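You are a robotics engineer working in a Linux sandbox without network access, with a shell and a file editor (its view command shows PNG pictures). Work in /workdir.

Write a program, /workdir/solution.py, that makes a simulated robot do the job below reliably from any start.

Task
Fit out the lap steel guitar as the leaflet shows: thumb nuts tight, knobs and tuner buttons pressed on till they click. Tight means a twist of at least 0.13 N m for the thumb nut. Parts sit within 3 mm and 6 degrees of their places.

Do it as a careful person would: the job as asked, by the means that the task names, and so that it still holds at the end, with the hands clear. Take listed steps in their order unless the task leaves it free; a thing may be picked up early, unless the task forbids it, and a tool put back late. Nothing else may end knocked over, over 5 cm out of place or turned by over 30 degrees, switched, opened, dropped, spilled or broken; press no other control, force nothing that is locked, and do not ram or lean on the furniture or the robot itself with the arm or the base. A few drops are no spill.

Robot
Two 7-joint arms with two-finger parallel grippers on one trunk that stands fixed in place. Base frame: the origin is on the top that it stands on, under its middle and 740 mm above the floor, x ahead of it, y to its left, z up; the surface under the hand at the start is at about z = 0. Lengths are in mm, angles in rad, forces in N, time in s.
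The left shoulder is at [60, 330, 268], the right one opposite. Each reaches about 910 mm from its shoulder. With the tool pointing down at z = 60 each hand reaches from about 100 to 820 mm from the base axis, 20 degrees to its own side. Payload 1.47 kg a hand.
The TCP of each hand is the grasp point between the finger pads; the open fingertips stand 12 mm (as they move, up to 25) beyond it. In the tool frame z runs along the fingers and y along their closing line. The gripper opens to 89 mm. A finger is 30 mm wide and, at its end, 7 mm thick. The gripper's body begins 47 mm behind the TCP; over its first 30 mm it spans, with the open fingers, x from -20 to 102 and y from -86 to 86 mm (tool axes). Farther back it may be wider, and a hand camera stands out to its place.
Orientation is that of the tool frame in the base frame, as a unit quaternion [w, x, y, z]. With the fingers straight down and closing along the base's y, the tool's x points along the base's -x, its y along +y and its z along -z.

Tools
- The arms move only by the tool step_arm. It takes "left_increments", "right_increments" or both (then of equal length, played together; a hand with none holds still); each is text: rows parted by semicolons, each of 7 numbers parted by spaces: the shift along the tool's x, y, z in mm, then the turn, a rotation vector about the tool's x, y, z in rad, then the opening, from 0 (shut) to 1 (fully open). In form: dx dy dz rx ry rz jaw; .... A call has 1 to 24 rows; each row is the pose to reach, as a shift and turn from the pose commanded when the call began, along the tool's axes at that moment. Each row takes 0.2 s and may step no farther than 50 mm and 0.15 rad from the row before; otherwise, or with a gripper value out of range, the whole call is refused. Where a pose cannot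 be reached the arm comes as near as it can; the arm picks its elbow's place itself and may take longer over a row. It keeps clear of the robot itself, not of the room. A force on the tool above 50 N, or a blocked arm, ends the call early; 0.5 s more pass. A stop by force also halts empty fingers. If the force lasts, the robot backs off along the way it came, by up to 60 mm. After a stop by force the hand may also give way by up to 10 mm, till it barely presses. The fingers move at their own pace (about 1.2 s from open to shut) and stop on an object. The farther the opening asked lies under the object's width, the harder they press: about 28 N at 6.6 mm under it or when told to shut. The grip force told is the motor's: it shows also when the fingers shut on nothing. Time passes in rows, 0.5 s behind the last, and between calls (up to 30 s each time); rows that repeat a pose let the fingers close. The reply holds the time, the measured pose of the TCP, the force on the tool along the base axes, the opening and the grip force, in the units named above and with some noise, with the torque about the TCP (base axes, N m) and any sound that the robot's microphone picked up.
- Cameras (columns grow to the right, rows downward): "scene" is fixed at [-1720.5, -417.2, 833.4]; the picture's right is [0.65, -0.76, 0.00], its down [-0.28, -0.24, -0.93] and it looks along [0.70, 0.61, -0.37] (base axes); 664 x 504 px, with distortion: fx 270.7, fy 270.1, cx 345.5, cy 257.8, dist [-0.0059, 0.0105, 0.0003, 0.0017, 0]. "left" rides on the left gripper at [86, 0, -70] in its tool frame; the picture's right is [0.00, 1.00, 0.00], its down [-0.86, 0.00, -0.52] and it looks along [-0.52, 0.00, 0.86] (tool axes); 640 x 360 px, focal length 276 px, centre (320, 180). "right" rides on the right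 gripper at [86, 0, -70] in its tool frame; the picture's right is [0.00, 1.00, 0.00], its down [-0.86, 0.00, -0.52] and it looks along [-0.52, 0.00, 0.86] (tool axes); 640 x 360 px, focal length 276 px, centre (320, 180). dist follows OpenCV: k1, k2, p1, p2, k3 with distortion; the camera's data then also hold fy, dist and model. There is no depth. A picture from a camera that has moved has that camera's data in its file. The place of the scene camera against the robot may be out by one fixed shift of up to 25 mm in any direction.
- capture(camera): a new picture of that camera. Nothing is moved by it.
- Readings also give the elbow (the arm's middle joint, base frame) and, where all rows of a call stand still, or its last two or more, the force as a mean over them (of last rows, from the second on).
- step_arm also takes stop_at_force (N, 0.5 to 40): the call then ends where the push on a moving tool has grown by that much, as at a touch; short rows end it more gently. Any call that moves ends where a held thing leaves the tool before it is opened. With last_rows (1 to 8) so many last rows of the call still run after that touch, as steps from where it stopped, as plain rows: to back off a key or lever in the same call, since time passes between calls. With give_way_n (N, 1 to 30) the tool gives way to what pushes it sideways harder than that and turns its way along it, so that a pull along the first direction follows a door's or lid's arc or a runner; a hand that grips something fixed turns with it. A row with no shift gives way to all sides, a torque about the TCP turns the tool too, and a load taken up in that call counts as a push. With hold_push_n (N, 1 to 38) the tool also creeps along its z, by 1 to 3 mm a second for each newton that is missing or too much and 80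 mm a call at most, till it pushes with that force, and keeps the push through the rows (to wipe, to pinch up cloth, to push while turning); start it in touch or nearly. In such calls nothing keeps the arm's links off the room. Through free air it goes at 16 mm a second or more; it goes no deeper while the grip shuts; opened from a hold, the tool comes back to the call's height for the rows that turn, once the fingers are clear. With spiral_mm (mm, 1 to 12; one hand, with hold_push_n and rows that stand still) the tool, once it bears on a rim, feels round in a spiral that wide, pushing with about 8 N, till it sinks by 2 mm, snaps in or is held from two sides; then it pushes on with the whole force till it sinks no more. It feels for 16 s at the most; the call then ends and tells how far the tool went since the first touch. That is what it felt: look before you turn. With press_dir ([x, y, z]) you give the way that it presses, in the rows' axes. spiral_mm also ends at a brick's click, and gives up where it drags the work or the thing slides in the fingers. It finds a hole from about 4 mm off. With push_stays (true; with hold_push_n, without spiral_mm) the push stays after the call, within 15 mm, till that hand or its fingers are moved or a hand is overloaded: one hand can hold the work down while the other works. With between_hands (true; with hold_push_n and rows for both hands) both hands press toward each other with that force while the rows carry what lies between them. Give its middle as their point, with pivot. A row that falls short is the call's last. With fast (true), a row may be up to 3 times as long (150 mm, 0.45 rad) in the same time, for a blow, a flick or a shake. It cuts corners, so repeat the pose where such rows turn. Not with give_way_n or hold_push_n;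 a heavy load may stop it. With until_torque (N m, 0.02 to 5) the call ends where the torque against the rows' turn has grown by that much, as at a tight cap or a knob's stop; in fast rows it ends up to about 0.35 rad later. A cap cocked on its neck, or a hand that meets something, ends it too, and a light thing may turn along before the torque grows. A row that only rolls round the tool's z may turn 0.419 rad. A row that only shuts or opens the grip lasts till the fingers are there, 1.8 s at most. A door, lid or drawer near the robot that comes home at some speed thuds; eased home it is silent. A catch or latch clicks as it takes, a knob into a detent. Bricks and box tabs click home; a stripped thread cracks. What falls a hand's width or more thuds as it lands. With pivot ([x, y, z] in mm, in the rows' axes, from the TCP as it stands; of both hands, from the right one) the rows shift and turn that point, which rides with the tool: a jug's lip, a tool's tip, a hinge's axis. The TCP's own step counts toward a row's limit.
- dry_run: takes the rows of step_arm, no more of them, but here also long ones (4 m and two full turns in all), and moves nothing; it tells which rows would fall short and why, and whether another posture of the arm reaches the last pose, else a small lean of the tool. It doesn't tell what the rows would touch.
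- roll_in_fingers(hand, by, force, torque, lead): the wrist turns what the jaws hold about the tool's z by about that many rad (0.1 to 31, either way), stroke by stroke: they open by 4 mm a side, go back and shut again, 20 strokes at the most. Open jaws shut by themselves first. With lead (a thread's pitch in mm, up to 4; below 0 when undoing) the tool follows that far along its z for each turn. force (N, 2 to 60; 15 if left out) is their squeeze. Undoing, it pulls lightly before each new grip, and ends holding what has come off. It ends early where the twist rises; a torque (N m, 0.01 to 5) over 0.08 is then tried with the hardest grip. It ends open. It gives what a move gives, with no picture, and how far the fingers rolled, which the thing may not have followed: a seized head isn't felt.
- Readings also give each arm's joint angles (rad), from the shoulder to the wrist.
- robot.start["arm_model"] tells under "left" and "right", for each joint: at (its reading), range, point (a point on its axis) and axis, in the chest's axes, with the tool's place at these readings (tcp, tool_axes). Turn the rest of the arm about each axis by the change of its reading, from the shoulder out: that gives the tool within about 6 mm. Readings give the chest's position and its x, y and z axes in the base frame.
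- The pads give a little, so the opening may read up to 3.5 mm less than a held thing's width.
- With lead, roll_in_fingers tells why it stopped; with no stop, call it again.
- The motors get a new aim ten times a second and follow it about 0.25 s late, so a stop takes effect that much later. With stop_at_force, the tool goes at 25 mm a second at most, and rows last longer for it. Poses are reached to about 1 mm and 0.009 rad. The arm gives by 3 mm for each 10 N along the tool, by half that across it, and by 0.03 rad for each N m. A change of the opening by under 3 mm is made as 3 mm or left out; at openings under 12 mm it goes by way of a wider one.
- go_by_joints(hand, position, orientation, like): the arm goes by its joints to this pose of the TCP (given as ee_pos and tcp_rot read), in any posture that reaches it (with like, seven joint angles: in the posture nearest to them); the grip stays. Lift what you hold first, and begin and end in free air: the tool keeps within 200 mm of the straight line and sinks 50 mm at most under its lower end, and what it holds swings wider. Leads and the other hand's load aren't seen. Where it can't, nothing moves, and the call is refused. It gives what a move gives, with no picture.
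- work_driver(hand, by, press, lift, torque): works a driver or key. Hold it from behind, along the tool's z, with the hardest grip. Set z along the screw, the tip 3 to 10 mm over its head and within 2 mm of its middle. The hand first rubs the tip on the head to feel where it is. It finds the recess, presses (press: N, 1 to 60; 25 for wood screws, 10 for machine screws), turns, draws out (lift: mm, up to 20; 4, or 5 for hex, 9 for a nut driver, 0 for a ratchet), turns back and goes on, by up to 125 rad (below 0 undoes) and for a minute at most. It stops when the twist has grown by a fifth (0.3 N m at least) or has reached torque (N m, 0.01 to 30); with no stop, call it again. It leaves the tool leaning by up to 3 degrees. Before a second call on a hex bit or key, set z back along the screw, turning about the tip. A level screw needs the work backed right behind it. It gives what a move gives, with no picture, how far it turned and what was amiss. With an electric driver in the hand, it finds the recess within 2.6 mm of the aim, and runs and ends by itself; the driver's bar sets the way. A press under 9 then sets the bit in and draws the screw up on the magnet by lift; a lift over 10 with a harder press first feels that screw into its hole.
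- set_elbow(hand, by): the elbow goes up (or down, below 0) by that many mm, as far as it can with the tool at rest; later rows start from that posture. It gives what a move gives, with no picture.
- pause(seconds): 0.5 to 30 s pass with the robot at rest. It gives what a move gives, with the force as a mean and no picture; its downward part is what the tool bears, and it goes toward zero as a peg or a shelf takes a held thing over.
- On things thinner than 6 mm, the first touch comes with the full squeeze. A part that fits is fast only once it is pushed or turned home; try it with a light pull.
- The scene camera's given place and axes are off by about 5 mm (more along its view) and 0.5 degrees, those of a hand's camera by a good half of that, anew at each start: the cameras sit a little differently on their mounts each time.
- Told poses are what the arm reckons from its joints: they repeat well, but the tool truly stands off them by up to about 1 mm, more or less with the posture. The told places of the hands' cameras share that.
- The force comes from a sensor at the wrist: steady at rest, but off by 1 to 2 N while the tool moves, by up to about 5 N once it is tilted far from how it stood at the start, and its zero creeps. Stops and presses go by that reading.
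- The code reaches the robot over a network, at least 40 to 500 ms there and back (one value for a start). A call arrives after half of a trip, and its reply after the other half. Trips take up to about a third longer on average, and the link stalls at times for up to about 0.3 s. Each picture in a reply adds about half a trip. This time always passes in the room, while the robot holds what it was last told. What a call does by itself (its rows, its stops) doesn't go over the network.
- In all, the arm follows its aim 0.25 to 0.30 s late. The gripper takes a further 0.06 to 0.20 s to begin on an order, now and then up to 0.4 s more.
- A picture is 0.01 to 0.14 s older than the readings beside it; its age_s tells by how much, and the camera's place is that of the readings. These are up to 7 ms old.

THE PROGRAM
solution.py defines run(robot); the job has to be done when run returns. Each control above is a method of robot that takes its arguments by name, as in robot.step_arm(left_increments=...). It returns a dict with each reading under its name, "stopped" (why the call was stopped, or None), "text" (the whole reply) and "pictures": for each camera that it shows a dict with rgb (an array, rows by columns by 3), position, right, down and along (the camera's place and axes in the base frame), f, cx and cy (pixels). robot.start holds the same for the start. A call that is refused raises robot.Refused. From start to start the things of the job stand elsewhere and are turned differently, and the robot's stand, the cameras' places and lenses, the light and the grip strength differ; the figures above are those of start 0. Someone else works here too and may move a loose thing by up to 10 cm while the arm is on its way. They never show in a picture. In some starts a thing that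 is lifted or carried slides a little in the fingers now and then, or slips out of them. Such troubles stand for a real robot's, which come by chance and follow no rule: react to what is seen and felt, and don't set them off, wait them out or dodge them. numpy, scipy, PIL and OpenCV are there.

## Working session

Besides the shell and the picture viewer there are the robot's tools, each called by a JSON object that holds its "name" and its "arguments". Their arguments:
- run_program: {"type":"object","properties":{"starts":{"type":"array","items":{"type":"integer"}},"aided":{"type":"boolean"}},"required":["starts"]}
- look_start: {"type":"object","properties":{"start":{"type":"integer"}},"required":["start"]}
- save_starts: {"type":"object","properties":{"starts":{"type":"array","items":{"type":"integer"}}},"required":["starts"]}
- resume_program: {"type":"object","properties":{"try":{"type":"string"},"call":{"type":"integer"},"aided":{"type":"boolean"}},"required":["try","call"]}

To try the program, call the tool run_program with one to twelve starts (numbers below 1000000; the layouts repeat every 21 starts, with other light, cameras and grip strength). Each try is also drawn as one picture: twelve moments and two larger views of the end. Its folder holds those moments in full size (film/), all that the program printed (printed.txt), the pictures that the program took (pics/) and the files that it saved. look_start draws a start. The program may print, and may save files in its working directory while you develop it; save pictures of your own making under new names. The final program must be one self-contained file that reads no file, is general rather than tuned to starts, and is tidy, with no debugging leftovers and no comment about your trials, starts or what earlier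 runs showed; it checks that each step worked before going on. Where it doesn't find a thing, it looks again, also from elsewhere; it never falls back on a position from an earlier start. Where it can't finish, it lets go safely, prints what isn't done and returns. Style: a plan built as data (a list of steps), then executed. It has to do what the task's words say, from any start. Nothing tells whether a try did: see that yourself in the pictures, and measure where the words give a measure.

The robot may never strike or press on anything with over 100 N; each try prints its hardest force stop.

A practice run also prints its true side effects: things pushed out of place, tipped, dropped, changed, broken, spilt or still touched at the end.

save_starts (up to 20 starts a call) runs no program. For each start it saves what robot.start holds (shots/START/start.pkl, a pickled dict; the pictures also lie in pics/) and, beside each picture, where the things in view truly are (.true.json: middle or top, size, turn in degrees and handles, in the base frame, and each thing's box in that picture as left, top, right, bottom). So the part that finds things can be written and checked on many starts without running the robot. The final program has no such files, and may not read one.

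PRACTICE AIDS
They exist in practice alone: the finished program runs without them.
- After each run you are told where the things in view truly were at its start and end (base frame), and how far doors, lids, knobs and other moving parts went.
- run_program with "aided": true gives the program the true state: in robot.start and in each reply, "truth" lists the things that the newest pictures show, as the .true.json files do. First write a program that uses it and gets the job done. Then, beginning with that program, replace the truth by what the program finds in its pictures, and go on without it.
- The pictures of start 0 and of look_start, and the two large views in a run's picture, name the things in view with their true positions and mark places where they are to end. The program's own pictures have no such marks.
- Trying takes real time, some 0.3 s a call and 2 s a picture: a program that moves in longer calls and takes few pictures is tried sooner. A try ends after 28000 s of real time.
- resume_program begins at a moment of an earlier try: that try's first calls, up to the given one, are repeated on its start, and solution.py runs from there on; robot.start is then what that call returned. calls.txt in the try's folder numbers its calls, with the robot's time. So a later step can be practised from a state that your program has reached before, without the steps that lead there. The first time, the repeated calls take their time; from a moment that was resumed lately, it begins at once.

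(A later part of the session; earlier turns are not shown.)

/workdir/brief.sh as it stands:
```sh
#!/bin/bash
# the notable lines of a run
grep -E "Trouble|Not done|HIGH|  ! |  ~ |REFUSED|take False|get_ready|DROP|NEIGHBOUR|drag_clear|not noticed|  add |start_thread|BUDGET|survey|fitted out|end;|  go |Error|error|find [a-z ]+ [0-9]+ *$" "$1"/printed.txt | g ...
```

```bash
cd /workdir; sed -i "s/print('.\\\\n' \* 24, end='')/print('-' * 2500)/" dev.py; grep -n "2500" dev.py; for s in 26 28 30; do echo "== $s"; ./brief.sh runs/031_start$s 170 | grep -vE "roll_in|start_thread True"; done; echo == 24;  ./brief.sh runs/031_start24 150 | grep -vE "roll_in|start_thread True" | head -50
```

```text
95:    print('-' * 2500)
== 26
[ 21   31.5]     find packet of strings 8 
[ 34   51.8]   survey body (371.9 55.0 0.0 y0.0 t0.0)  mounts [array([-1.03, -1.44,  5.31]), array([-0.2 ,  0.23,  4.19])] (cpu 21.8)
[ 93  160.8] REFUSED go_by_joints it found no way there; nothing moved
[ 93  166.2]   go right (97.8 -107.8 101.7 y67.9 t170.0) wanted [ 0.62 -1.51  1.1   3.08  1.18  1.39 -0.53] got [ 1.73 -1.02 -0.49  3.16 -0.61  0.85  0.62] (97.2 -107.8 1
[250  676.0]   go right (201.4 39.6 100.0 y75.0 t180.0) wanted [ 1.21 -0.03  0.    2.49  0.    0.69 -0.1 ] got [ 0.82 -0.04  0.39  2.49  0.02  0.68 -0.13] (202.7 39.8 100
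[265  698.4]   lower gap 7.88 at (435.8 -222.2 44.9 y-105.0 t0.0) off [0.28 0.31] F [ 0.2  0.1 -0.1]  <<<<< HIGH 
The guitar is fitted out.
[533 1079.8] end; real 858 s
== 28
[ 34   47.2]   survey body (321.9 4.9 -0.0 y-0.1 t0.0) err[-0.1 -0.1 -0. ] tilt 0 mounts [array([-1.19, -1.23, -5.08]), array([-0.33,  0.87, -7.37])] (cpu 22.3)
[ 44   82.0]   ~ go_by_joints stopped (left hand): the held thing left the tool; the commanded pose is now the measured one
[ 44   82.0]   ! go the part slipped out of the fingers
Trouble with the fretboard at (0, 32) on the body: the part slipped out of the fingers.
[ 50   88.3]   add fretboard (246.3 47.5 22.2 y87.2 t13.8) loose 
[ 54  107.7]   drag_clear fretboard (228.8 17.2 22.2 y87.2 t13.8) 
[ 60  113.9]   add fretboard (231.6 23.6 18.0 y84.3 t17.4) loose 
[ 60  113.9]   NEIGHBOUR pickup (197.2 -71.4 0.0 y93.7 t0.0) -> (193.2 -74.0 0.0 y94.2 t0.0) err[ 0.2 -1.  -0.5] tilt 0
[ 84  154.4]   add fretboard (209.1 184.1 12.0 y89.9 t0.0) loose 
[145  252.0]   ~ dry_run right hand would fall short: row 5, 6 (row 5: the arm would meet the robot's body; short by 13.0 mm and 0.0 rad; another posture of the arm reach
[145  252.0]   get_ready False  shunned 1 
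The guitar is fitted out.
[670 1248.3] end; real 1029 s
== 30
[ 34   48.2]   survey body (321.6 5.3 -0.0 y-0.0 t0.0)  mounts [array([ 0.55, -0.74, -0.11]), array([ 4.42, -2.22,  1.2 ])] (cpu 22.7)
[ 94  156.3]   ~ dry_run right hand would fall short: row 4, 5, 6 (row 4: the arm would meet the robot's body; short by 10.0 mm and 0.0 rad; another posture of the arm re
[ 94  156.3]   get_ready False  shunned 1 
[ 96  159.1] REFUSED go_by_joints it found no way there; nothing moved
[ 96  163.5]   ~ step_arm right hand out of reach, approached as far as the arm can: row 18 (row 18: the arm would meet the robot's body; short by 3.0 mm and 0.0 rad)
[ 96  163.5]   ! go a pose was out of reach
[ 96  163.5]   get_ready False  shunned 2 
[217  481.6]   NEIGHBOUR control knob (138.4 -94.9 0.0 y-0.0 t0.0) -> (158.8 -44.2 0.0 y0.0 t0.0) err[-0.2 -0.2  0. ] tilt 0
[521 1038.4] REFUSED go_by_joints it found no way there; nothing moved
[521 1042.5]   go left (-152.6 -111.1 145.5 y-173.2 t156.8) wanted [ 2.14  0.39  0.    1.75 -0.26  1.32 -0.77] got [ 2.49  0.42 -0.41  1.76 -0.12  1.3  -0.87] (-153.1 -11
[522 1042.5] REFUSED go_by_joints it found no way there; nothing moved
[522 1044.5]   ~ step_arm left hand out of reach, approached as far as the arm can: row 2 (row 2: the arm would meet the robot's body; short by 12.0 mm and 0.035 rad)
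[522 1044.5]   ! go a pose was out of reach
Trouble with the tuner button at (-28, 285) on the body: a pose was out of reach.
[524 1044.5] REFUSED go_by_joints it found no way there; nothing moved
[524 1051.8]   ~ step_arm left hand out of reach, approached as far as the arm can: row 16 (row 16: the arm would meet the robot's body; short by 8.0 mm and 0.017 rad)
[524 1051.8]   ! go a pose was out of reach
[525 1051.8] REFUSED go_by_joints it found no way there; nothing moved
[525 1054.9]   go left (-157.7 -86.3 141.0 y-168.6 t161.5) wanted [ 2.64  0.38 -0.59  1.86  0.06  1.26 -0.9 ] got [ 2.95  0.52 -0.98  1.85  0.26  1.28 -1.05] (-157.3 -85.
[526 1054.9] REFUSED go_by_joints it found no way there; nothing moved
[526 1058.7]   go left (-243.5 -57.7 202.5 y-172.3 t170.9) wanted [ 2.3   0.09  0.    2.02 -0.19  1.03 -0.62] got [ 2.95  0.11 -0.68  2.02 -0.1   1.02 -0.68] (-243.7 -57.
[546 1090.8]   add tuner button (26.9 232.1 -0.0 y-0.1 t0.0) loose 
The guitar is fitted out.
[600 1176.7] end; real 958 s
== 24
[ 34   56.8]   survey body (321.6 105.0 0.0 y-0.0 t0.0)  mounts [array([-3.88, -0.63,  1.32]), array([ 0.51,  1.19, -0.2 ])] (cpu 21.9)
[ 41   87.8]     find fretboard 1 
[ 42   90.2]   take False opening 73.5 
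[ 49   99.5]   add fretboard (209.8 284.9 12.0 y90.0 t0.0) loose 
[159  299.0]   lower gap 10.44 at (321.5 -232.2 40.0 y-0.1 t0.0) off [ 0.4 -0.2] F [ 0.2 -0.2  0.4]  <<<<< HIGH 
[168  311.8]   lower gap 9.93 at (321.7 -232.2 40.0 y-0.1 t0.0) off [0.   0.05] F [ 0.8 -0.2 -0.1]  <<<<< HIGH 
[169  319.0]   ~ step_arm the right tool went since the first touch: [-2.6, -0.7, -10.3] | stopped in row 2 (right hand): it sank and bears again, or 
[208  520.5]   ! take the fingers did not close on the part
Trouble with the thumb nut at (30, -337) on the body: the fingers did not close on the part.
[215  530.2] REFUSED go_by_joints it found no way there; nothing moved
[216  541.6]   go right (88.4 -219.3 165.7 y-150.0 t165.0) wanted [ 1.04 -1.24  0.    3.01  0.13  1.6  -2.64] got [ 1.75 -1.47 -0.61  2.99 -0.37  1.7 
[217  541.6] REFUSED go_by_joints it found no way there; nothing moved
[217  543.5]   ~ step_arm right hand out of reach, approached as far as the arm can: row 3 (row 3: the arm would meet the robot's body; short by 3.0 m
[217  543.5]   ! go a pose was out of reach
[219  545.9] REFUSED go_by_joints it found no way there; nothing moved
[219  549.4]   go right (35.2 -233.8 128.4 y150.0 t165.0) wanted [ 2.4  -1.38 -0.3   3.13 -0.36  1.65 -0.22] got [ 1.97 -1.35  0.19  3.14  0.03  1.57 
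[220  549.4]   add thumb nut (45.3 -243.7 0.0 y-8.3 t0.0) loose 
[229  570.8]   ! take the fingers did not close on the part
Trouble with the thumb nut at (30, -337) on the body: the fingers did not close on the part.
[234  576.5] REFUSED go_by_joints it found no way there; nothing moved
[236  581.5] REFUSED go_by_joints it found no way there; nothing moved
[237  592.9]   go right (85.6 -222.0 165.7 y-150.0 t165.0) wanted [ 1.04 -1.26  0.    3.02  0.13  1.62 -2.63] got [ 1.76 -1.49 -0.61  3.   -0.36  1.72
[238  592.9] REFUSED go_by_joints it found no way there; nothing moved
[238  594.5]   ~ step_arm right hand out of reach, approached as far as the arm can: row 2 (row 2: the arm would meet the robot's body; short by 5.0 m
[238  594.5]   ! go a pose was out of reach
[240  596.9] REFUSED go_by_joints it found no way there; nothing moved
[240  600.7]   go right (32.4 -236.5 128.4 y150.0 t165.0) wanted [ 2.43 -1.38 -0.3   3.13 -0.35  1.66 -0.19] got [ 1.9  -1.4   0.29  3.14  0.12  1.59 
[241  600.7]   add thumb nut (46.5 -245.6 0.0 y-6.8 t0.0) loose 
[244  611.3]   get_ready False  shunned 2 
[587 1308.7] REFUSED go_by_joints it found no way there; nothing moved
[588 1317.2]   go left (122.4 176.1 216.5 y52.7 t140.1) wanted [ 0.11 -1.27  0.    2.99  0.6   1.77  1.05] got [ 0.62 -1.38 -0.41  3.04  0.3   1.54  1
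Trouble with the tuner button at (-28, 285) on the body: there is no free spot on the table.
[638 1405.5]   ~ step_arm stopped in row 6 (left hand): the held thing left the tool; the commanded pose is now the measured one
[638 1405.5]   ! lower the part slipped out of the fingers
[642 1410.1] REFUSED go_by_joints it found no way there; nothing moved
[642 1412.6]   ~ step_arm left hand out of reach, approached as far as the arm can: row 2 (row 2: the arm would meet the robot's body; short by 7.0 mm
[642 1412.6]   ! go a pose was out of reach
[642 1412.6]   add tuner button (97.0 255.7 7.7 y-149.3 t84.4) loose 
[647 1421.2]   ~ dry_run left hand would fall short: row 6, 7, 8 (row 6: the arm would meet the robot's body; short by 4.0 mm and 0.0 rad; no clear po
[647 1421.2]   get_ready False  shunned 2 
[651 1425.1]   ~ dry_run left hand would fall short: row 5, 6, 7, 8 (row 5: the arm would meet the robot's body; short by 7.0 mm and 0.0 rad; no clear
[651 1425.1]   get_ready False  shunned 3 
[655 1429.2]   ~ dry_run left hand would fall short: row 6, 7, 8 (row 6: the arm would meet the robot's body; short by 4.0 mm and 0.0 rad; no clear po
[655 1429.2]   get_ready False  shunned 4 
[659 1433.1]   ~ dry_run left hand would fall short: row 7, 8 (row 7: the arm would meet the robot's body; short by 12.0 mm and 0.0 rad; no clear post
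[659 1433.1]   get_ready False  shunned 5 
[663 1437.3]   ~ dry_run left hand would fall short: row 5, 6, 7, 8 (row 5: the arm would meet the robot's body; short by 7.0 mm and 0.0 rad; no clear
[663 1437.3]   get_ready False  shunned 6 
[667 1441.2]   ~ dry_run left hand would fall short: row 6, 7, 8 (row 6: the arm would meet the robot's body; short by 14.0 mm and 0.0 rad; no clear p
[667 1441.2]   get_ready False  shunned 7 
```

```bash
cd /workdir; wc -l src/*.py; cat src/f_job.py
```

```text
  267 src/a_geometry.py
  136 src/b_shapes.py
  337 src/c_vision.py
  184 src/d_arm.py
  327 src/e_planner.py
  662 src/f_job.py
 1913 total


# -------------------------------------------------------------------------------------------------------- plan


@dataclass(eq=False)
class Step:
    shape: Shape
    seat: np.ndarray  # the part's final pose on the body
    entry: float  # how far above its seat the part first meets what it goes onto
    rest: float = 0.0  # how far above its seat it stays until it is fastened
    fasten: str = None
    needs: Shape = None

    def __str__(self):
        return f"the {self.shape.name} at ({self.seat[0, 3]:.0f}, {self.seat[1, 3]:.0f}) on the body"


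PLAN = [
    Step(FRETBOARD, pose(0, 32.5, 40, 90), entry=6),
    Step(NUT_BAR, pose(0, 245, 32), entry=8),
    Step(PICKUP, pose(0, -273, 26), entry=14),
    Step(PLATE, pose(64, -247, 40, 90), entry=16),
    Step(SURROUND, pose(0, -273, 40), entry=15, needs=PICKUP),
    Step(BRIDGE, pose(0, -337, 40), entry=20),
    *[Step(THUMB_NUT, pose(x, y, 52), entry=8, rest=6.5, fasten="screw", needs=BRIDGE) for x, y in STUDS],
    *[Step(KNOB, pose(x, y, 45), entry=11, rest=0.6, fasten="press", needs=PLATE) for x, y in POTS],
    *[Step(BUTTON, pose(x, y, 49), entry=11, rest=1.2, fasten="press") for x, y in TUNERS],
]

# Viewpoints are (x, y, z, heading, lean) of the left hand; the right hand takes their mirror images.
PARKING = (260, 540, 260, 40, 0)
VIEWPOINTS = [[(290, y, 230, 0, -10) for y in (450, 300, 150, 0)],
              [(350, 520, 210, 30, 0), (340, 370, 200, -25, -10), (330, 220, 200, 25, -5), (300, 70, 200, -25, 0)],
              [(380, 480, 300, 0, -20), (400, 260, 300, 0, -15), (390, 40, 300, -20, -20)]]
SEARCH_ORDER = [FRETBOARD, SURROUND, PICKUP, BRIDGE, PLATE, NUT_BAR, KNOB, THUMB_NUT, BUTTON]
TABLE_AREA, RELAY_AREA = (-40, -640, 620, 660), (100, -400, 340, 400)
LEVELS = (0, 12, 18, 40, 46)  # the tops on which a part may stand: table, rests, what lies on them, body, fretboard
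ATTEMPTS, PASSES = 6, 3
TIME_LIMIT = 4500.0  # s
TIGHT_TORQUE, THREAD_PITCH = 0.2, 1.0  # N m, mm
HARDEST_PRESS = 40.0
SEATED = 2.6  # a part that seems to stay higher than this above its seat has caught on something


# ------------------------------------------------------------------------------------------------------- bench


def around(T, reach):
    return (*(T[:2, 3] - reach), *(T[:2, 3] + reach))


def locate_twice(shape, guess, view, others, narrow, wide, axes=np.eye(3)):
    """The sighting close to the guess, unless one farther off fits clearly better."""
    close = locate(shape, guess, [view], others, narrow, axes)
    far = locate(shape, locate(shape, guess, [view], others, wide, axes).pose, [view], others, narrow, axes)
    return far if far.fit > close.fit + 0.07 and far.share > 0.6 * close.share else close


class Bench:
    """What is known about the things on the table. It is kept up to date from the pictures."""

    def __init__(self):
        self.body, self.backdrop, self.scenery = None, joined(), joined()
        self.loose, self.fitted, self.rests = [], {}, {}

    def parts(self, without=None):
        return [part for part in [*self.loose, *self.fitted.values()] if part is not without and not part.lost]

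    def things(self, without=None):
        """The solids of all that stands on the table or on the body."""
        body = [] if self.body in (None, without) else [self.body]
        return joined(ROBOT, self.scenery, *[part.solids for part in body + self.parts(without)])

    def obstacles(self, without=None):
        return joined(self.things(without), self.backdrop)

    def at_hand(self, shape):
        return [part for part in self.loose if part.shape is shape and not part.lost]

    def missing(self, shape):
        return sum(step.shape is shape and step not in self.fitted for step in PLAN) - len(self.at_hand(shape))

    def add(self, part):
        """Takes note of a part that was found. One that sits on a free seat counts as fitted."""
        for step in PLAN:
            if step.shape is part.shape and step not in self.fitted and part.upright:
                for seat in alike(part.shape, self.body.pose @ step.seat):
                    x, y, z = (inverse(seat) @ part.pose)[:3, 3]
                    in_line = part.shape.round or offset(seat, part.pose)[1] * part.shape.size[0] < 200
                    if in_line and math.hypot(x, y) < 2 and -2 < z < step.rest + 2:
                        self.fitted[step] = part
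                        return
        self.loose.append(part)

    def find_body(self, views, others):
        guesses = patches(BODY, pose(), views, [view.uncovered(others) for view in views], (100, -700, 760, 700), 2)
        sightings = [locate(BODY, guess, views, others, [8, 8, 0.02, 0.01, 0.01, 1.2]) for guess in guesses]
        sightings = [locate(BODY, s.pose, views, others, [2, 2, 0.02, 0.01, 0.01, 0.3]) for s in sightings]
        return max(sightings, key=lambda s: s.fit * min(s.share, 1), default=Sighting(pose()))

    def find_scenery(self, views):
        facing = self.body.pose if self.body.pose[0, 0] > 0 else self.body.pose @ pose(yaw=180)
        self.backdrop = placed(facing, BACKDROP)
        for shape in BYSTANDERS:
            for sighting in find(shape, views, self.things(), (100, -760, 620, 760), [0]):
                self.scenery = joined(self.scenery, placed(sighting.pose, shape.solids))

    def find_parts(self, views):
        """Finds the parts that stand as they were laid out: upright, on the table or on their rests."""
        for shape in filter(self.missing, SEARCH_ORDER):
            levels = [0] if shape.stand is None else [12, 0]
            for sighting in find(shape, views, self.things(), TABLE_AREA, levels, self.missing(shape)):
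                self.loose.append(Part(shape, sighting.pose))
                if sighting.pose[2, 3] > 6:
                    self.rests[shape] = [sighting.pose]
                    self.scenery = joined(self.scenery, placed(shifted(sighting.pose, -12 * UP), shape.stand))

    def can_lie(self, shape, T):
        """Whether a part could lie so: on something, and not in anything."""
        points = apply(T, shape.skin)
        exposed = points[distances(placed(self.body.pose, HOLLOWS), points).min(0) > 2]
        in_parts = distances(joined(*[part.solids for part in self.parts()]), apply(T, shape.core)) < -0.7
        return (distances(joined(TABLE, ROBOT, placed(self.body.pose, BULK)), exposed).min(initial=0) > -3
                and in_parts.any(0).mean() < 0.25 and clearance(joined(TABLE, self.things()), points - 4 * UP) < 0)

    def candidates(self, shape, views, area, hints=()):
        """Sightings at different places, the best first, of what may be an unknown part of the shape lying anyhow."""
        kept = []
        for sighting in find_fallen(shape, views, self.things(), area, hints):
            taken = joined(*[placed(other.pose, shape.solids) for other in kept])
            if (sighting.score > 0.35 and self.can_lie(shape, sighting.pose)
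                    and clearance(taken, apply(sighting.pose, shape.core)) > -1):
                kept.append(sighting)
        return kept

    def follow_neighbours(self, part, views):
        """Corrects the poses of the loose parts around a part. Any of them may have been moved into the hand's way."""
        for other in self.parts(part):
            if other in self.loose and math.dist(other.pose[:2, 3], part.pose[:2, 3]) < 190:
                shape, others = other.shape, self.things(other)
                found = [locate(shape, other.pose, views, others, lying_spread(shape, 1))]
                if found[0].score < 0.55 and other.upright:
                    found += find(shape, views, others, around(other.pose, 110), [0])
                if found[-1].score > 0.55:
                    other.pose = found[-1].pose

    def follow_loose(self, part, view):
        """Corrects the pose of a loose part from a near view. The part is lost if it is gone."""
        shape, others = part.shape, self.things(part)
        in_view = len(view.visible(moved(part.pose, shape.edges), others)) > 0.45 * shape.edges_in_view
        if part.upright:
            levels = [part.pose[2, 3]] + [0] * bool(part.pose[2, 3] > 1)
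            found = find(shape, [view], others, around(part.pose, 130), levels, 2, [part.pose])
            poses = [T for sighting in found for T in alike(shape, sighting.pose)]
        else:
            sighting = locate(shape, part.pose, [view], others, lying_spread(shape, 1))
            poses = [sighting.pose] * bool(sighting.score > 0.35)
        nearest = min(poses, key=lambda T: sum(offset(T, part.pose)), default=None)
        if nearest is not None and (in_view or offset(nearest, part.pose)[0] < 15):
            part.pose = nearest
        else:
            part.lost = in_view

    def follow_held(self, grip, view):
        """Corrects how a part sits in the fingers, and tells whether it was seen there. What slides, slides down."""
        part, tool = grip.part, view.tool
        guess, narrow = tool @ inverse(grip.hold), [0.7, 0.3, 0.4, 0.2, 0.7, 0.3]
        if max(offset(guess, locate(part.shape, guess, [view], joined(), narrow, tool[:3, :3]).pose)) > 1.1:
            narrow = [0.7, 0.3, 3, 0.2, 1.5, 0.3]
        sighting = locate_twice(part.shape, guess, view, joined(), narrow, [5, 0.3, 5, 0.2, 7, 0.3], tool[:3, :3])
        part.pose = sighting.pose if sighting.fit > 0.35 else guess
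        grip.hold = inverse(part.pose) @ tool
        return sighting.fit > 0.35

    def follow_body(self, view):
        """Corrects the pose of the body, and with it those of the parts on it."""
        others = self.things(self.body)
        sighting = locate_twice(BODY, self.body.pose, view, others, [1.2, 1.2, 0.3, 0.03, 0.03, 0.15],
                                [7, 7, 0.3, 0.03, 0.03, 1])
        if sighting.fit < 0.4:
            sighting = self.find_body([view], others)
        if sighting.fit < 0.4:
            raise Trouble("the body is not to be seen")
        guess = self.body.pose if offset(sighting.pose, self.body.pose)[0] < 3 else sighting.pose
        others = joined(others, *[swollen(part.solids, 3) for part in self.fitted.values()])
        sighting = locate(BODY_MARKS, guess, [view], others, [0.8, 0.8, 0.3, 0.03, 0.03, 0.1])
        level = pose(*sighting.pose[:3, 3], yaw_of(sighting.pose))
        for part in self.fitted.values():
            part.pose = level @ inverse(self.body.pose) @ part.pose
        self.body.pose = level

    def in_place(self, step, view):
        """Whether the view shows the step's part where it was put."""
        part = self.fitted[step]
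        sighting = locate(part.shape, part.pose, [view], self.things(part), [1, 1, 1, 1, 1, 0.7])
        away = np.linalg.norm(apply(sighting.pose, part.shape.core) - apply(part.pose, part.shape.core), axis=1).max()
        return sighting.fit > 0.4 and sighting.share > 0.3 and away < 3 and offset(sighting.pose, part.pose)[1] < 5


# --------------------------------------------------------------------------------------------------------- job


class Job:
    """Carries out the steps of the plan. One arm works at a time while the other stays parked."""

    def __init__(self, robot):
        self.arms = [Arm(robot, side) for side in ("left", "right")]
        self.bench = Bench()
        self.fastened, self.sought_in_vain = set(), set()
        self.last_grip, self.shunned = None, []

    # ---- getting about

    def check_time(self):
        if max(arm.time for arm in self.arms) > TIME_LIMIT:
            raise Trouble("time is up")

    def travel(self, arm, goal):
        away, turn = offset(arm.pose, goal)
        if away < 100 and turn < 4:
            if not arm.move(goal):
                raise Trouble("a move was stopped")
            return
        hands = [placed(other.pose, PALM) for other in self.arms if other is not arm]
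        for stop in route(arm, goal, joined(TABLE, self.bench.obstacles(arm.load and arm.load.part), *hands)):
            arm.go(*stop)

    def park(self, arm):
        if not arm.parked:
            self.travel(arm, arm.mirrored(*PARKING))
            arm.parked = True

    def bring(self, arm, goal):
        for other in self.arms:
            if other is not arm:
                self.park(other)
        arm.parked = False
        self.travel(arm, goal)

    def clear_out(self):
        """Parks both arms, in the order that works."""
        for arm in self.arms * 2:
            with suppress(Trouble):
                self.park(arm)

    # ---- looking

    def look_from(self, arm, poses):
        """Views from those of the poses that the hand gets to, each taken only when it is asked for."""
        for T in poses:
            self.check_time()
            with suppress(Trouble):
                arm.set_jaw(0)
                self.bring(arm, T)
                yield arm.look()

    def look_about(self, round_number, arms):
        points = VIEWPOINTS[round_number % len(VIEWPOINTS)]
        return [view for arm in arms for view in self.look_from(arm, [arm.mirrored(*point) for point in points])]

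    def look_at(self, shape, T, distance=115):
        """Views from several sides of the place where a part is, or where it would land."""
        x, y, z = apply(T, shape.middle)
        options = [(arm, viewpoints(arm, (x, y, np.clip(z, 10, 55)), distance + max(shape.size) / 5,
                                    self.bench.obstacles())) for arm in self.arms]
        return self.look_from(*min(options, key=lambda option: (-len(option[1]), option[0].parked)))

    def survey(self, round_number):
        """Finds the body and the parts, and with the body's help how each camera sits on its hand."""
        bench = self.bench = Bench()
        self.clear_out()
        views = self.look_about(round_number, self.arms)
        for arm in self.arms:
            arm.table_colour = table_colour([view for view in views if view.arm is arm])
        sighting = bench.find_body(views, ROBOT)
        if sighting.fit < 0.2:
            raise Trouble("the body was not found")
        bench.body = Part(BODY, sighting.pose)
        bench.find_scenery(views)

        ends, near = sorted(apply(sighting.pose, [[15, -290, 125], [0, 325, 125]]).tolist(), key=lambda p: p[1]), []
        for arm, end in zip(self.arms[::-1], ends):
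            near += self.look_from(arm, [tool_pose(*end, heading) for heading in (-70, 0, 70)])
        for doubt in (3.5, 1):
            bench.body.pose = calibrate(BODY, bench.body.pose, near + views, ROBOT, doubt)
        fits = [locate(BODY, bench.body.pose, [view], ROBOT, [0.5, 0.5, 0.3, 0.03, 0.03, 0.05]).fit for view in near]
        if sum(fit > 0.45 for fit in fits) < 5:
            raise Trouble("the views of the body do not agree")
        bench.find_parts(views)
        if any(map(bench.missing, SEARCH_ORDER)):
            bench.find_parts(views + self.look_about(round_number + 1, self.arms))
< truncated lines 301-337 >
....tool)) / 12) ** 2) for arm, T in self.shunned if arm is grip.arm)
        cost, grip, goal = best_grip(grips, self.bench.body.pose @ step.seat, self.bench.obstacles(part),
                                     12 if step.shape.round else 25)
        in_the_way = part.pose[2, 3] > 30
        return cost - 200 * in_the_way, grip, goal

    def spot_for(self, grip, step):
        bench = self.bench
        return free_spot(grip, self.arms, bench.body.pose @ step.seat, bench.obstacles(grip.part), RELAY_AREA,
                         bench.rests.get(step.shape, []))

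    def choose(self, step):
        """The best grip on a part for the step, if any, and its pose on the body; None if it must be regripped first."""
        for _ in range(6):
            _, grip, goal = min((self.best_grip_on(part, step) for part in self.bench.at_hand(step.shape)),
                                key=lambda option: option[0])
            if goal is not None:
                return grip, inverse(self.bench.body.pose) @ goal
            if grip is None or grip.part.upright or self.spot_for(grip, step) is not None:
                break
            self.shunned.append((grip.arm, grip.tool))
        return grip, None

    def drag_clear(self, part):
        """Presses on top of a part with shut fingers and draws it away from what is in the hand's way."""
        part.lost = True
        arm, T, by = way_out(part, self.arms, self.bench.obstacles())
        arm.set_jaw(0)
        self.bring(arm, shifted(T, max(CLEAR_HEIGHT + fingertip(0) + 8 - T[2, 3], 15) * UP))
        if not arm.move(shifted(T, -5 * UP), 5, stop_at_force=3) and offset(arm.pose, T)[0] < 6:
            arm.shift(by, 3, hold_push_n=6, press_dir=(-arm.pose[2, :3]).tolist())
            part.pose = shifted(part.pose, by)
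        arm.rise(UP)

    def still_there(self, grip, view, leeway):
        """Tells whether the view shows the part within the leeway (mm and degrees) of where it was."""
        before = grip.part.pose
        self.bench.follow_loose(grip.part, view)
        if grip.part.lost:
            self.shunned.append((grip.arm, grip.tool))
        return not grip.part.lost and max(offset(before, grip.part.pose)) < leeway

    def get_ready(self, grip):
        """Brings the open hand to where it sets in. Tells whether the grip is still good; if out of reach, it is shunned."""
        arm = grip.arm
        with suppress(Trouble):
            arm.set_jaw(grip.opening)
            self.bring(arm, grip.start)
            view = arm.look()
            if not self.still_there(grip, view, 4):
                return False
            self.bench.follow_neighbours(grip.part, [view])
            if pick_cost(grip, self.bench.obstacles(grip.part)) == NO_WAY:
                return False
            arm.set_jaw(grip.opening)
            arm.move(grip.start)
            if arm.reaches(grip.tool):
                return True
        self.shunned.append((arm, grip.tool))
        return False

    def take(self, grip):
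        """Picks a part up. Tells False, with the hand clear, if the part does not lie where it was thought to."""
        arm, self.last_grip = grip.arm, grip
        if not arm.move(grip.tool, 5, stop_at_force=5):
            if offset(arm.pose, grip.tool)[0] > 2.5:
                raise Trouble("the fingers met something on the way down")
            arm.shift(0.7 * UP)
        if not self.still_there(grip, arm.look(), 2.5):
            arm.rise(grip.way)
            return False

        arm.set_jaw(0)
        if not -4 < arm.opening - grip.width < 1.5:
            arm.set_jaw(grip.opening)
            raise Trouble("the fingers did not close on the part")
        x, _, z = (inverse(grip.tool) @ arm.pose)[:3, 3]
        grip.hold = grip.hold @ pose(x, 0, z)
        arm.load = grip
        arm.rise(grip.way)
        return True

    def fit(self, step):
        """Gets a part for the step into a hand that can bring it to its seat, and sets it in."""
        for _ in range(10):
            self.check_time()
            self.search(step)
            if step in self.bench.fitted:
                return
            grip, seat = self.choose(step)
            if grip is None:
                self.drag_clear(self.bench.at_hand(step.shape)[0])
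            elif self.get_ready(grip) and self.take(grip):
                if seat is not None:
                    return self.set_in(step, grip, seat)
                self.set_aside(grip, step)
        raise Trouble(f"the {step.shape.name} could not be got into a good grip")

    # ---- setting down

    def lower(self, grip, T, entry, rest=0.0):
        """Lowers a held part toward the pose T till it bears on something. Tells how far above its rest it stays."""
        arm = grip.arm
        near = shifted(T, (entry + 3) * UP) @ grip.hold
        arm.move(grip.above(T))
        if arm.move(near, 5, stop_at_force=4) and offset(arm.pose, near)[0] > 0.3:
            arm.move(near)
        for force in (3, 8, 13):
            arm.move(shifted(T, (rest - 6) * UP) @ grip.hold, 1.5, stop_at_force=force)
            gap = (arm.pose @ inverse(grip.hold))[2, 3] - T[2, 3] - rest
            if gap < 1.2 or (force > 3 and gap + rest > entry - 1):
                break
        return gap

    def let_go(self, grip):
        arm = grip.arm
        grip.part.pose, arm.load = arm.pose @ inverse(grip.hold), None
        arm.set_jaw(grip.width + 8)
        arm.rise(grip.way, CLEAR_HEIGHT + 8)

    def put_down(self, grip, T):
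        """Leaves a held part at the pose T. One that is let go tilted has to be looked at anew."""
        part = grip.part
        self.bring(grip.arm, grip.above(T))
        if self.lower(grip, T, entry=3) > 4:
            raise Trouble("the part met something on its way down")
        self.let_go(grip)
        if grip.leaves is None:
            part.pose = pose(*part.pose[:2, 3], T[2, 3], yaw_of(part.pose))
        else:
            part.lost = True

    def set_aside(self, grip, step):
        """Puts a held part down on a free spot."""
        view = grip.arm.look()
        self.bench.follow_held(grip, view)
        self.bench.follow_neighbours(grip.part, [view])
        spot = self.spot_for(grip, step)
        if spot is None:
            raise Trouble("there is no free spot on the table")
        self.put_down(grip, spot)

    def put_down_here(self, grip):
        grip.arm.shift(-grip.lowest(grip.arm.pose @ inverse(grip.hold)) * UP, 5, stop_at_force=4)
        self.let_go(grip)

    def line_up(self, grip, seat):
        """Brings a held part over its seat. A long part hides the body, and is held to one side for the look."""
        bench, arm = self.bench, grip.arm
        aside = [-75 * (grip.part.shape.size[0] > 200), 0, 0]
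        for _ in range(4):
            outlook = shifted(grip.above(bench.body.pose @ seat), aside)
            self.bring(arm, outlook)
            view = arm.look()
            if not bench.follow_held(grip, view):
                raise Trouble("the part does not sit in the fingers as it should")
            bench.follow_body(view)
            if max(offset(outlook, shifted(grip.above(bench.body.pose @ seat), aside))) < 5:
                return
        raise Trouble("the part and its seat do not keep still")

    def set_in(self, step, grip, seat):
        bench, arm = self.bench, grip.arm
        arm.clicked = False
        for attempt in range(4):
            self.line_up(grip, seat)
            T = bench.body.pose @ seat
            gap = self.lower(grip, T, step.entry, step.rest)
            if gap > SEATED and attempt:
                arm.follow([arm.pose] * 2, hold_push_n=8, spiral_mm=3)
                gap = (arm.pose @ inverse(grip.hold))[2, 3] - T[2, 3] - step.rest
            if self.start_thread(grip) if step.fasten == "screw" else gap < SEATED:
                break
            arm.rise(UP)
        else:
            raise Trouble(f"the {step.shape.name} does not go onto its seat")
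        self.let_go(grip)
        bench.loose.remove(grip.part)
        bench.fitted[step], grip.part.pose = grip.part, shifted(T, step.rest * UP)
        self.fastened.discard(step)
        if step.fasten == "press" and arm.clicked:
            self.fastened.add(step)
        self.check(step, [arm.look()])

    def check(self, step, views=()):
        """Gives a view, one of these or a new one, that shows the step's part in its place. If none does, it is lost."""
        bench, part = self.bench, self.bench.fitted[step]

        def all_views():
            yield from views
            yield from self.look_at(part.shape, part.pose)

        for view in all_views():
            with suppress(Trouble):
                bench.follow_body(view)
            if bench.in_place(step, view):
                return view
        part.lost = True
        bench.loose.append(bench.fitted.pop(step))
        raise Trouble(f"the {step.shape.name} is not in its place")

    # ---- fastening

    def start_thread(self, grip):
        """Turns a held nut a little way onto its stud. Tells whether it then withstands a light pull."""
        arm = grip.arm
        nut = arm.pose @ inverse(grip.hold)
        arm.follow([nut @ pose(yaw=-turn) @ grip.hold for turn in range(8, 137, 8)], hold_push_n=3)
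        return not arm.shift(5 * UP, 0.8, stop_at_force=3)

    def over(self, step, tips, opening):
        """Brings a hand over a fitted part. Gives it, and its pose with the fingertips `tips` mm above the part's seat."""
        part, seat, options = self.bench.fitted[step], self.bench.body.pose @ step.seat, []
        for arm in self.arms:
            cost, T = placing(next(upright_grips(arm, part)), alike(part.shape, seat), self.bench.obstacles(part))
            options.append((cost + 10 * arm.parked, arm, T))
        _, arm, T = min(options, key=lambda option: option[0])
        if T is None:
            raise Trouble(f"there is no room for the hand at the {part.shape.name}")
        x, y, z = seat[:3, 3]
        self.bring(arm, tool_pose(x, y, CLEAR_HEIGHT + 8 + fingertip(opening), yaw_of(T)))
        arm.set_jaw(opening)
        return arm, tool_pose(x, y, z + tips + fingertip(opening), yaw_of(T))

    def screw(self, step):
        """Turns a nut down its stud till the twist has risen to the torque."""
        arm, T = self.over(step, step.rest + step.shape.grip_height, step.shape.size[0] + 8)
        for _ in range(6):
            if not arm.move(frame(arm.pose[:3, :3], T[:3, 3]), 5, stop_at_force=5):
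                raise Trouble("the fingers met something on the way to the nut")
            reply = arm.call("roll_in_fingers", hand=arm.side, by=31, force=15, torque=TIGHT_TORQUE, lead=THREAD_PITCH / 2)
            arm.jaw = arm.opening
            if reply["stopped"]:
                break
            T[2, 3] = max(T[2, 3] - 3, step.seat[2, 3] + 9 + fingertip(arm.opening))
        arm.rise(UP, CLEAR_HEIGHT + 8)
        if "twist" not in (reply["stopped"] or ""):
            raise Trouble("the nut did not come tight")
        return arm

    def press(self, step):
        """Presses on top of a part with shut fingers till it clicks, and takes off any sideways push meanwhile."""
        arm, T = self.over(step, step.shape.size[2], 0)
        unloaded, pushed, arm.clicked = arm.force, np.zeros(3), False
        if arm.move(shifted(T, -5 * UP), 2, stop_at_force=3) or arm.pose[2, 3] - T[2, 3] > step.rest + 3:
            raise Trouble("the top of the part is not where it should be")
        for _ in range(12):
            force = arm.force - unloaded
            if arm.clicked or force[2] > HARDEST_PRESS:
                break
            push = np.r_[0.25 * force[:2], -min(7, HARDEST_PRESS + 3 - force[2]) / STIFFNESS]
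            arm.shift(push)
            pushed += push
        arm.shift(5 * UP - pushed, 8)
        arm.rise(UP, CLEAR_HEIGHT + 8)
        if not arm.clicked:
            raise Trouble("no click was heard")
        return arm

    # ---- the steps

    def done(self, step):
        return step in self.bench.fitted and (not step.fasten or step in self.fastened)

    def carry_out(self, step):
        self.shunned = []
        for attempt in range(ATTEMPTS):
            try:
                self.check_time()
                if attempt and step in self.bench.fitted:
                    self.check(step)
                if step not in self.bench.fitted:
                    self.fit(step)
                if not self.done(step):
                    arm = getattr(self, step.fasten)(step)
                    self.fastened.add(step)
                    self.bench.fitted[step].pose = self.bench.body.pose @ step.seat
                    self.check(step, [arm.look()])
                return
            except Trouble as trouble:
                print(f"Trouble with {step}: {trouble}.")
                self.recover(step)
                if step.shape in self.sought_in_vain:
                    return

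    def recover(self, step):
        """Gets the hands up and empty. The grip that failed is shunned, and its part is looked at anew."""
        grip, self.last_grip = self.last_grip, None
        if grip:
            self.shunned.append((grip.arm, grip.origin @ grip.hold))
        for arm in self.arms:
            for way_out in (lambda: self.set_aside(grip, step), lambda: self.put_down(grip, grip.origin),
                            lambda: self.put_down_here(grip)):
                with suppress(Trouble):
                    arm.rise(-arm.pose[:3, 2])
                with suppress(Trouble):
                    if arm.load:
                        way_out()
        if grip and grip.part in self.bench.loose:
            grip.part.lost = True

    def review(self):
        """Looks over the guitar once more, since work on one part may have disturbed another."""
        views = []
        for step in list(self.bench.fitted):
            if not any(self.bench.in_place(step, view) for view in views):
                with suppress(Trouble):
                    views.append(self.check(step))

    def work(self):
        """Runs through the plan, and again for what is left undone."""
        for round_number in range(len(VIEWPOINTS)):
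            try:
                self.survey(round_number)
                break
            except Trouble as trouble:
                print(f"Trouble with the survey: {trouble}.")
        else:
            return
        for _ in range(PASSES):
            self.sought_in_vain.clear()
            for step in PLAN:
                if not self.done(step) and all(self.done(other) for other in PLAN if other.shape is step.needs):
                    self.carry_out(step)
            self.review()
            if all(map(self.done, PLAN)):
                return


def run(robot):
    job = Job(robot)
    job.work()
    job.clear_out()
    print("\n".join(f"Not done: {step}." for step in PLAN if not job.done(step)) or "The guitar is fitted out.")
```

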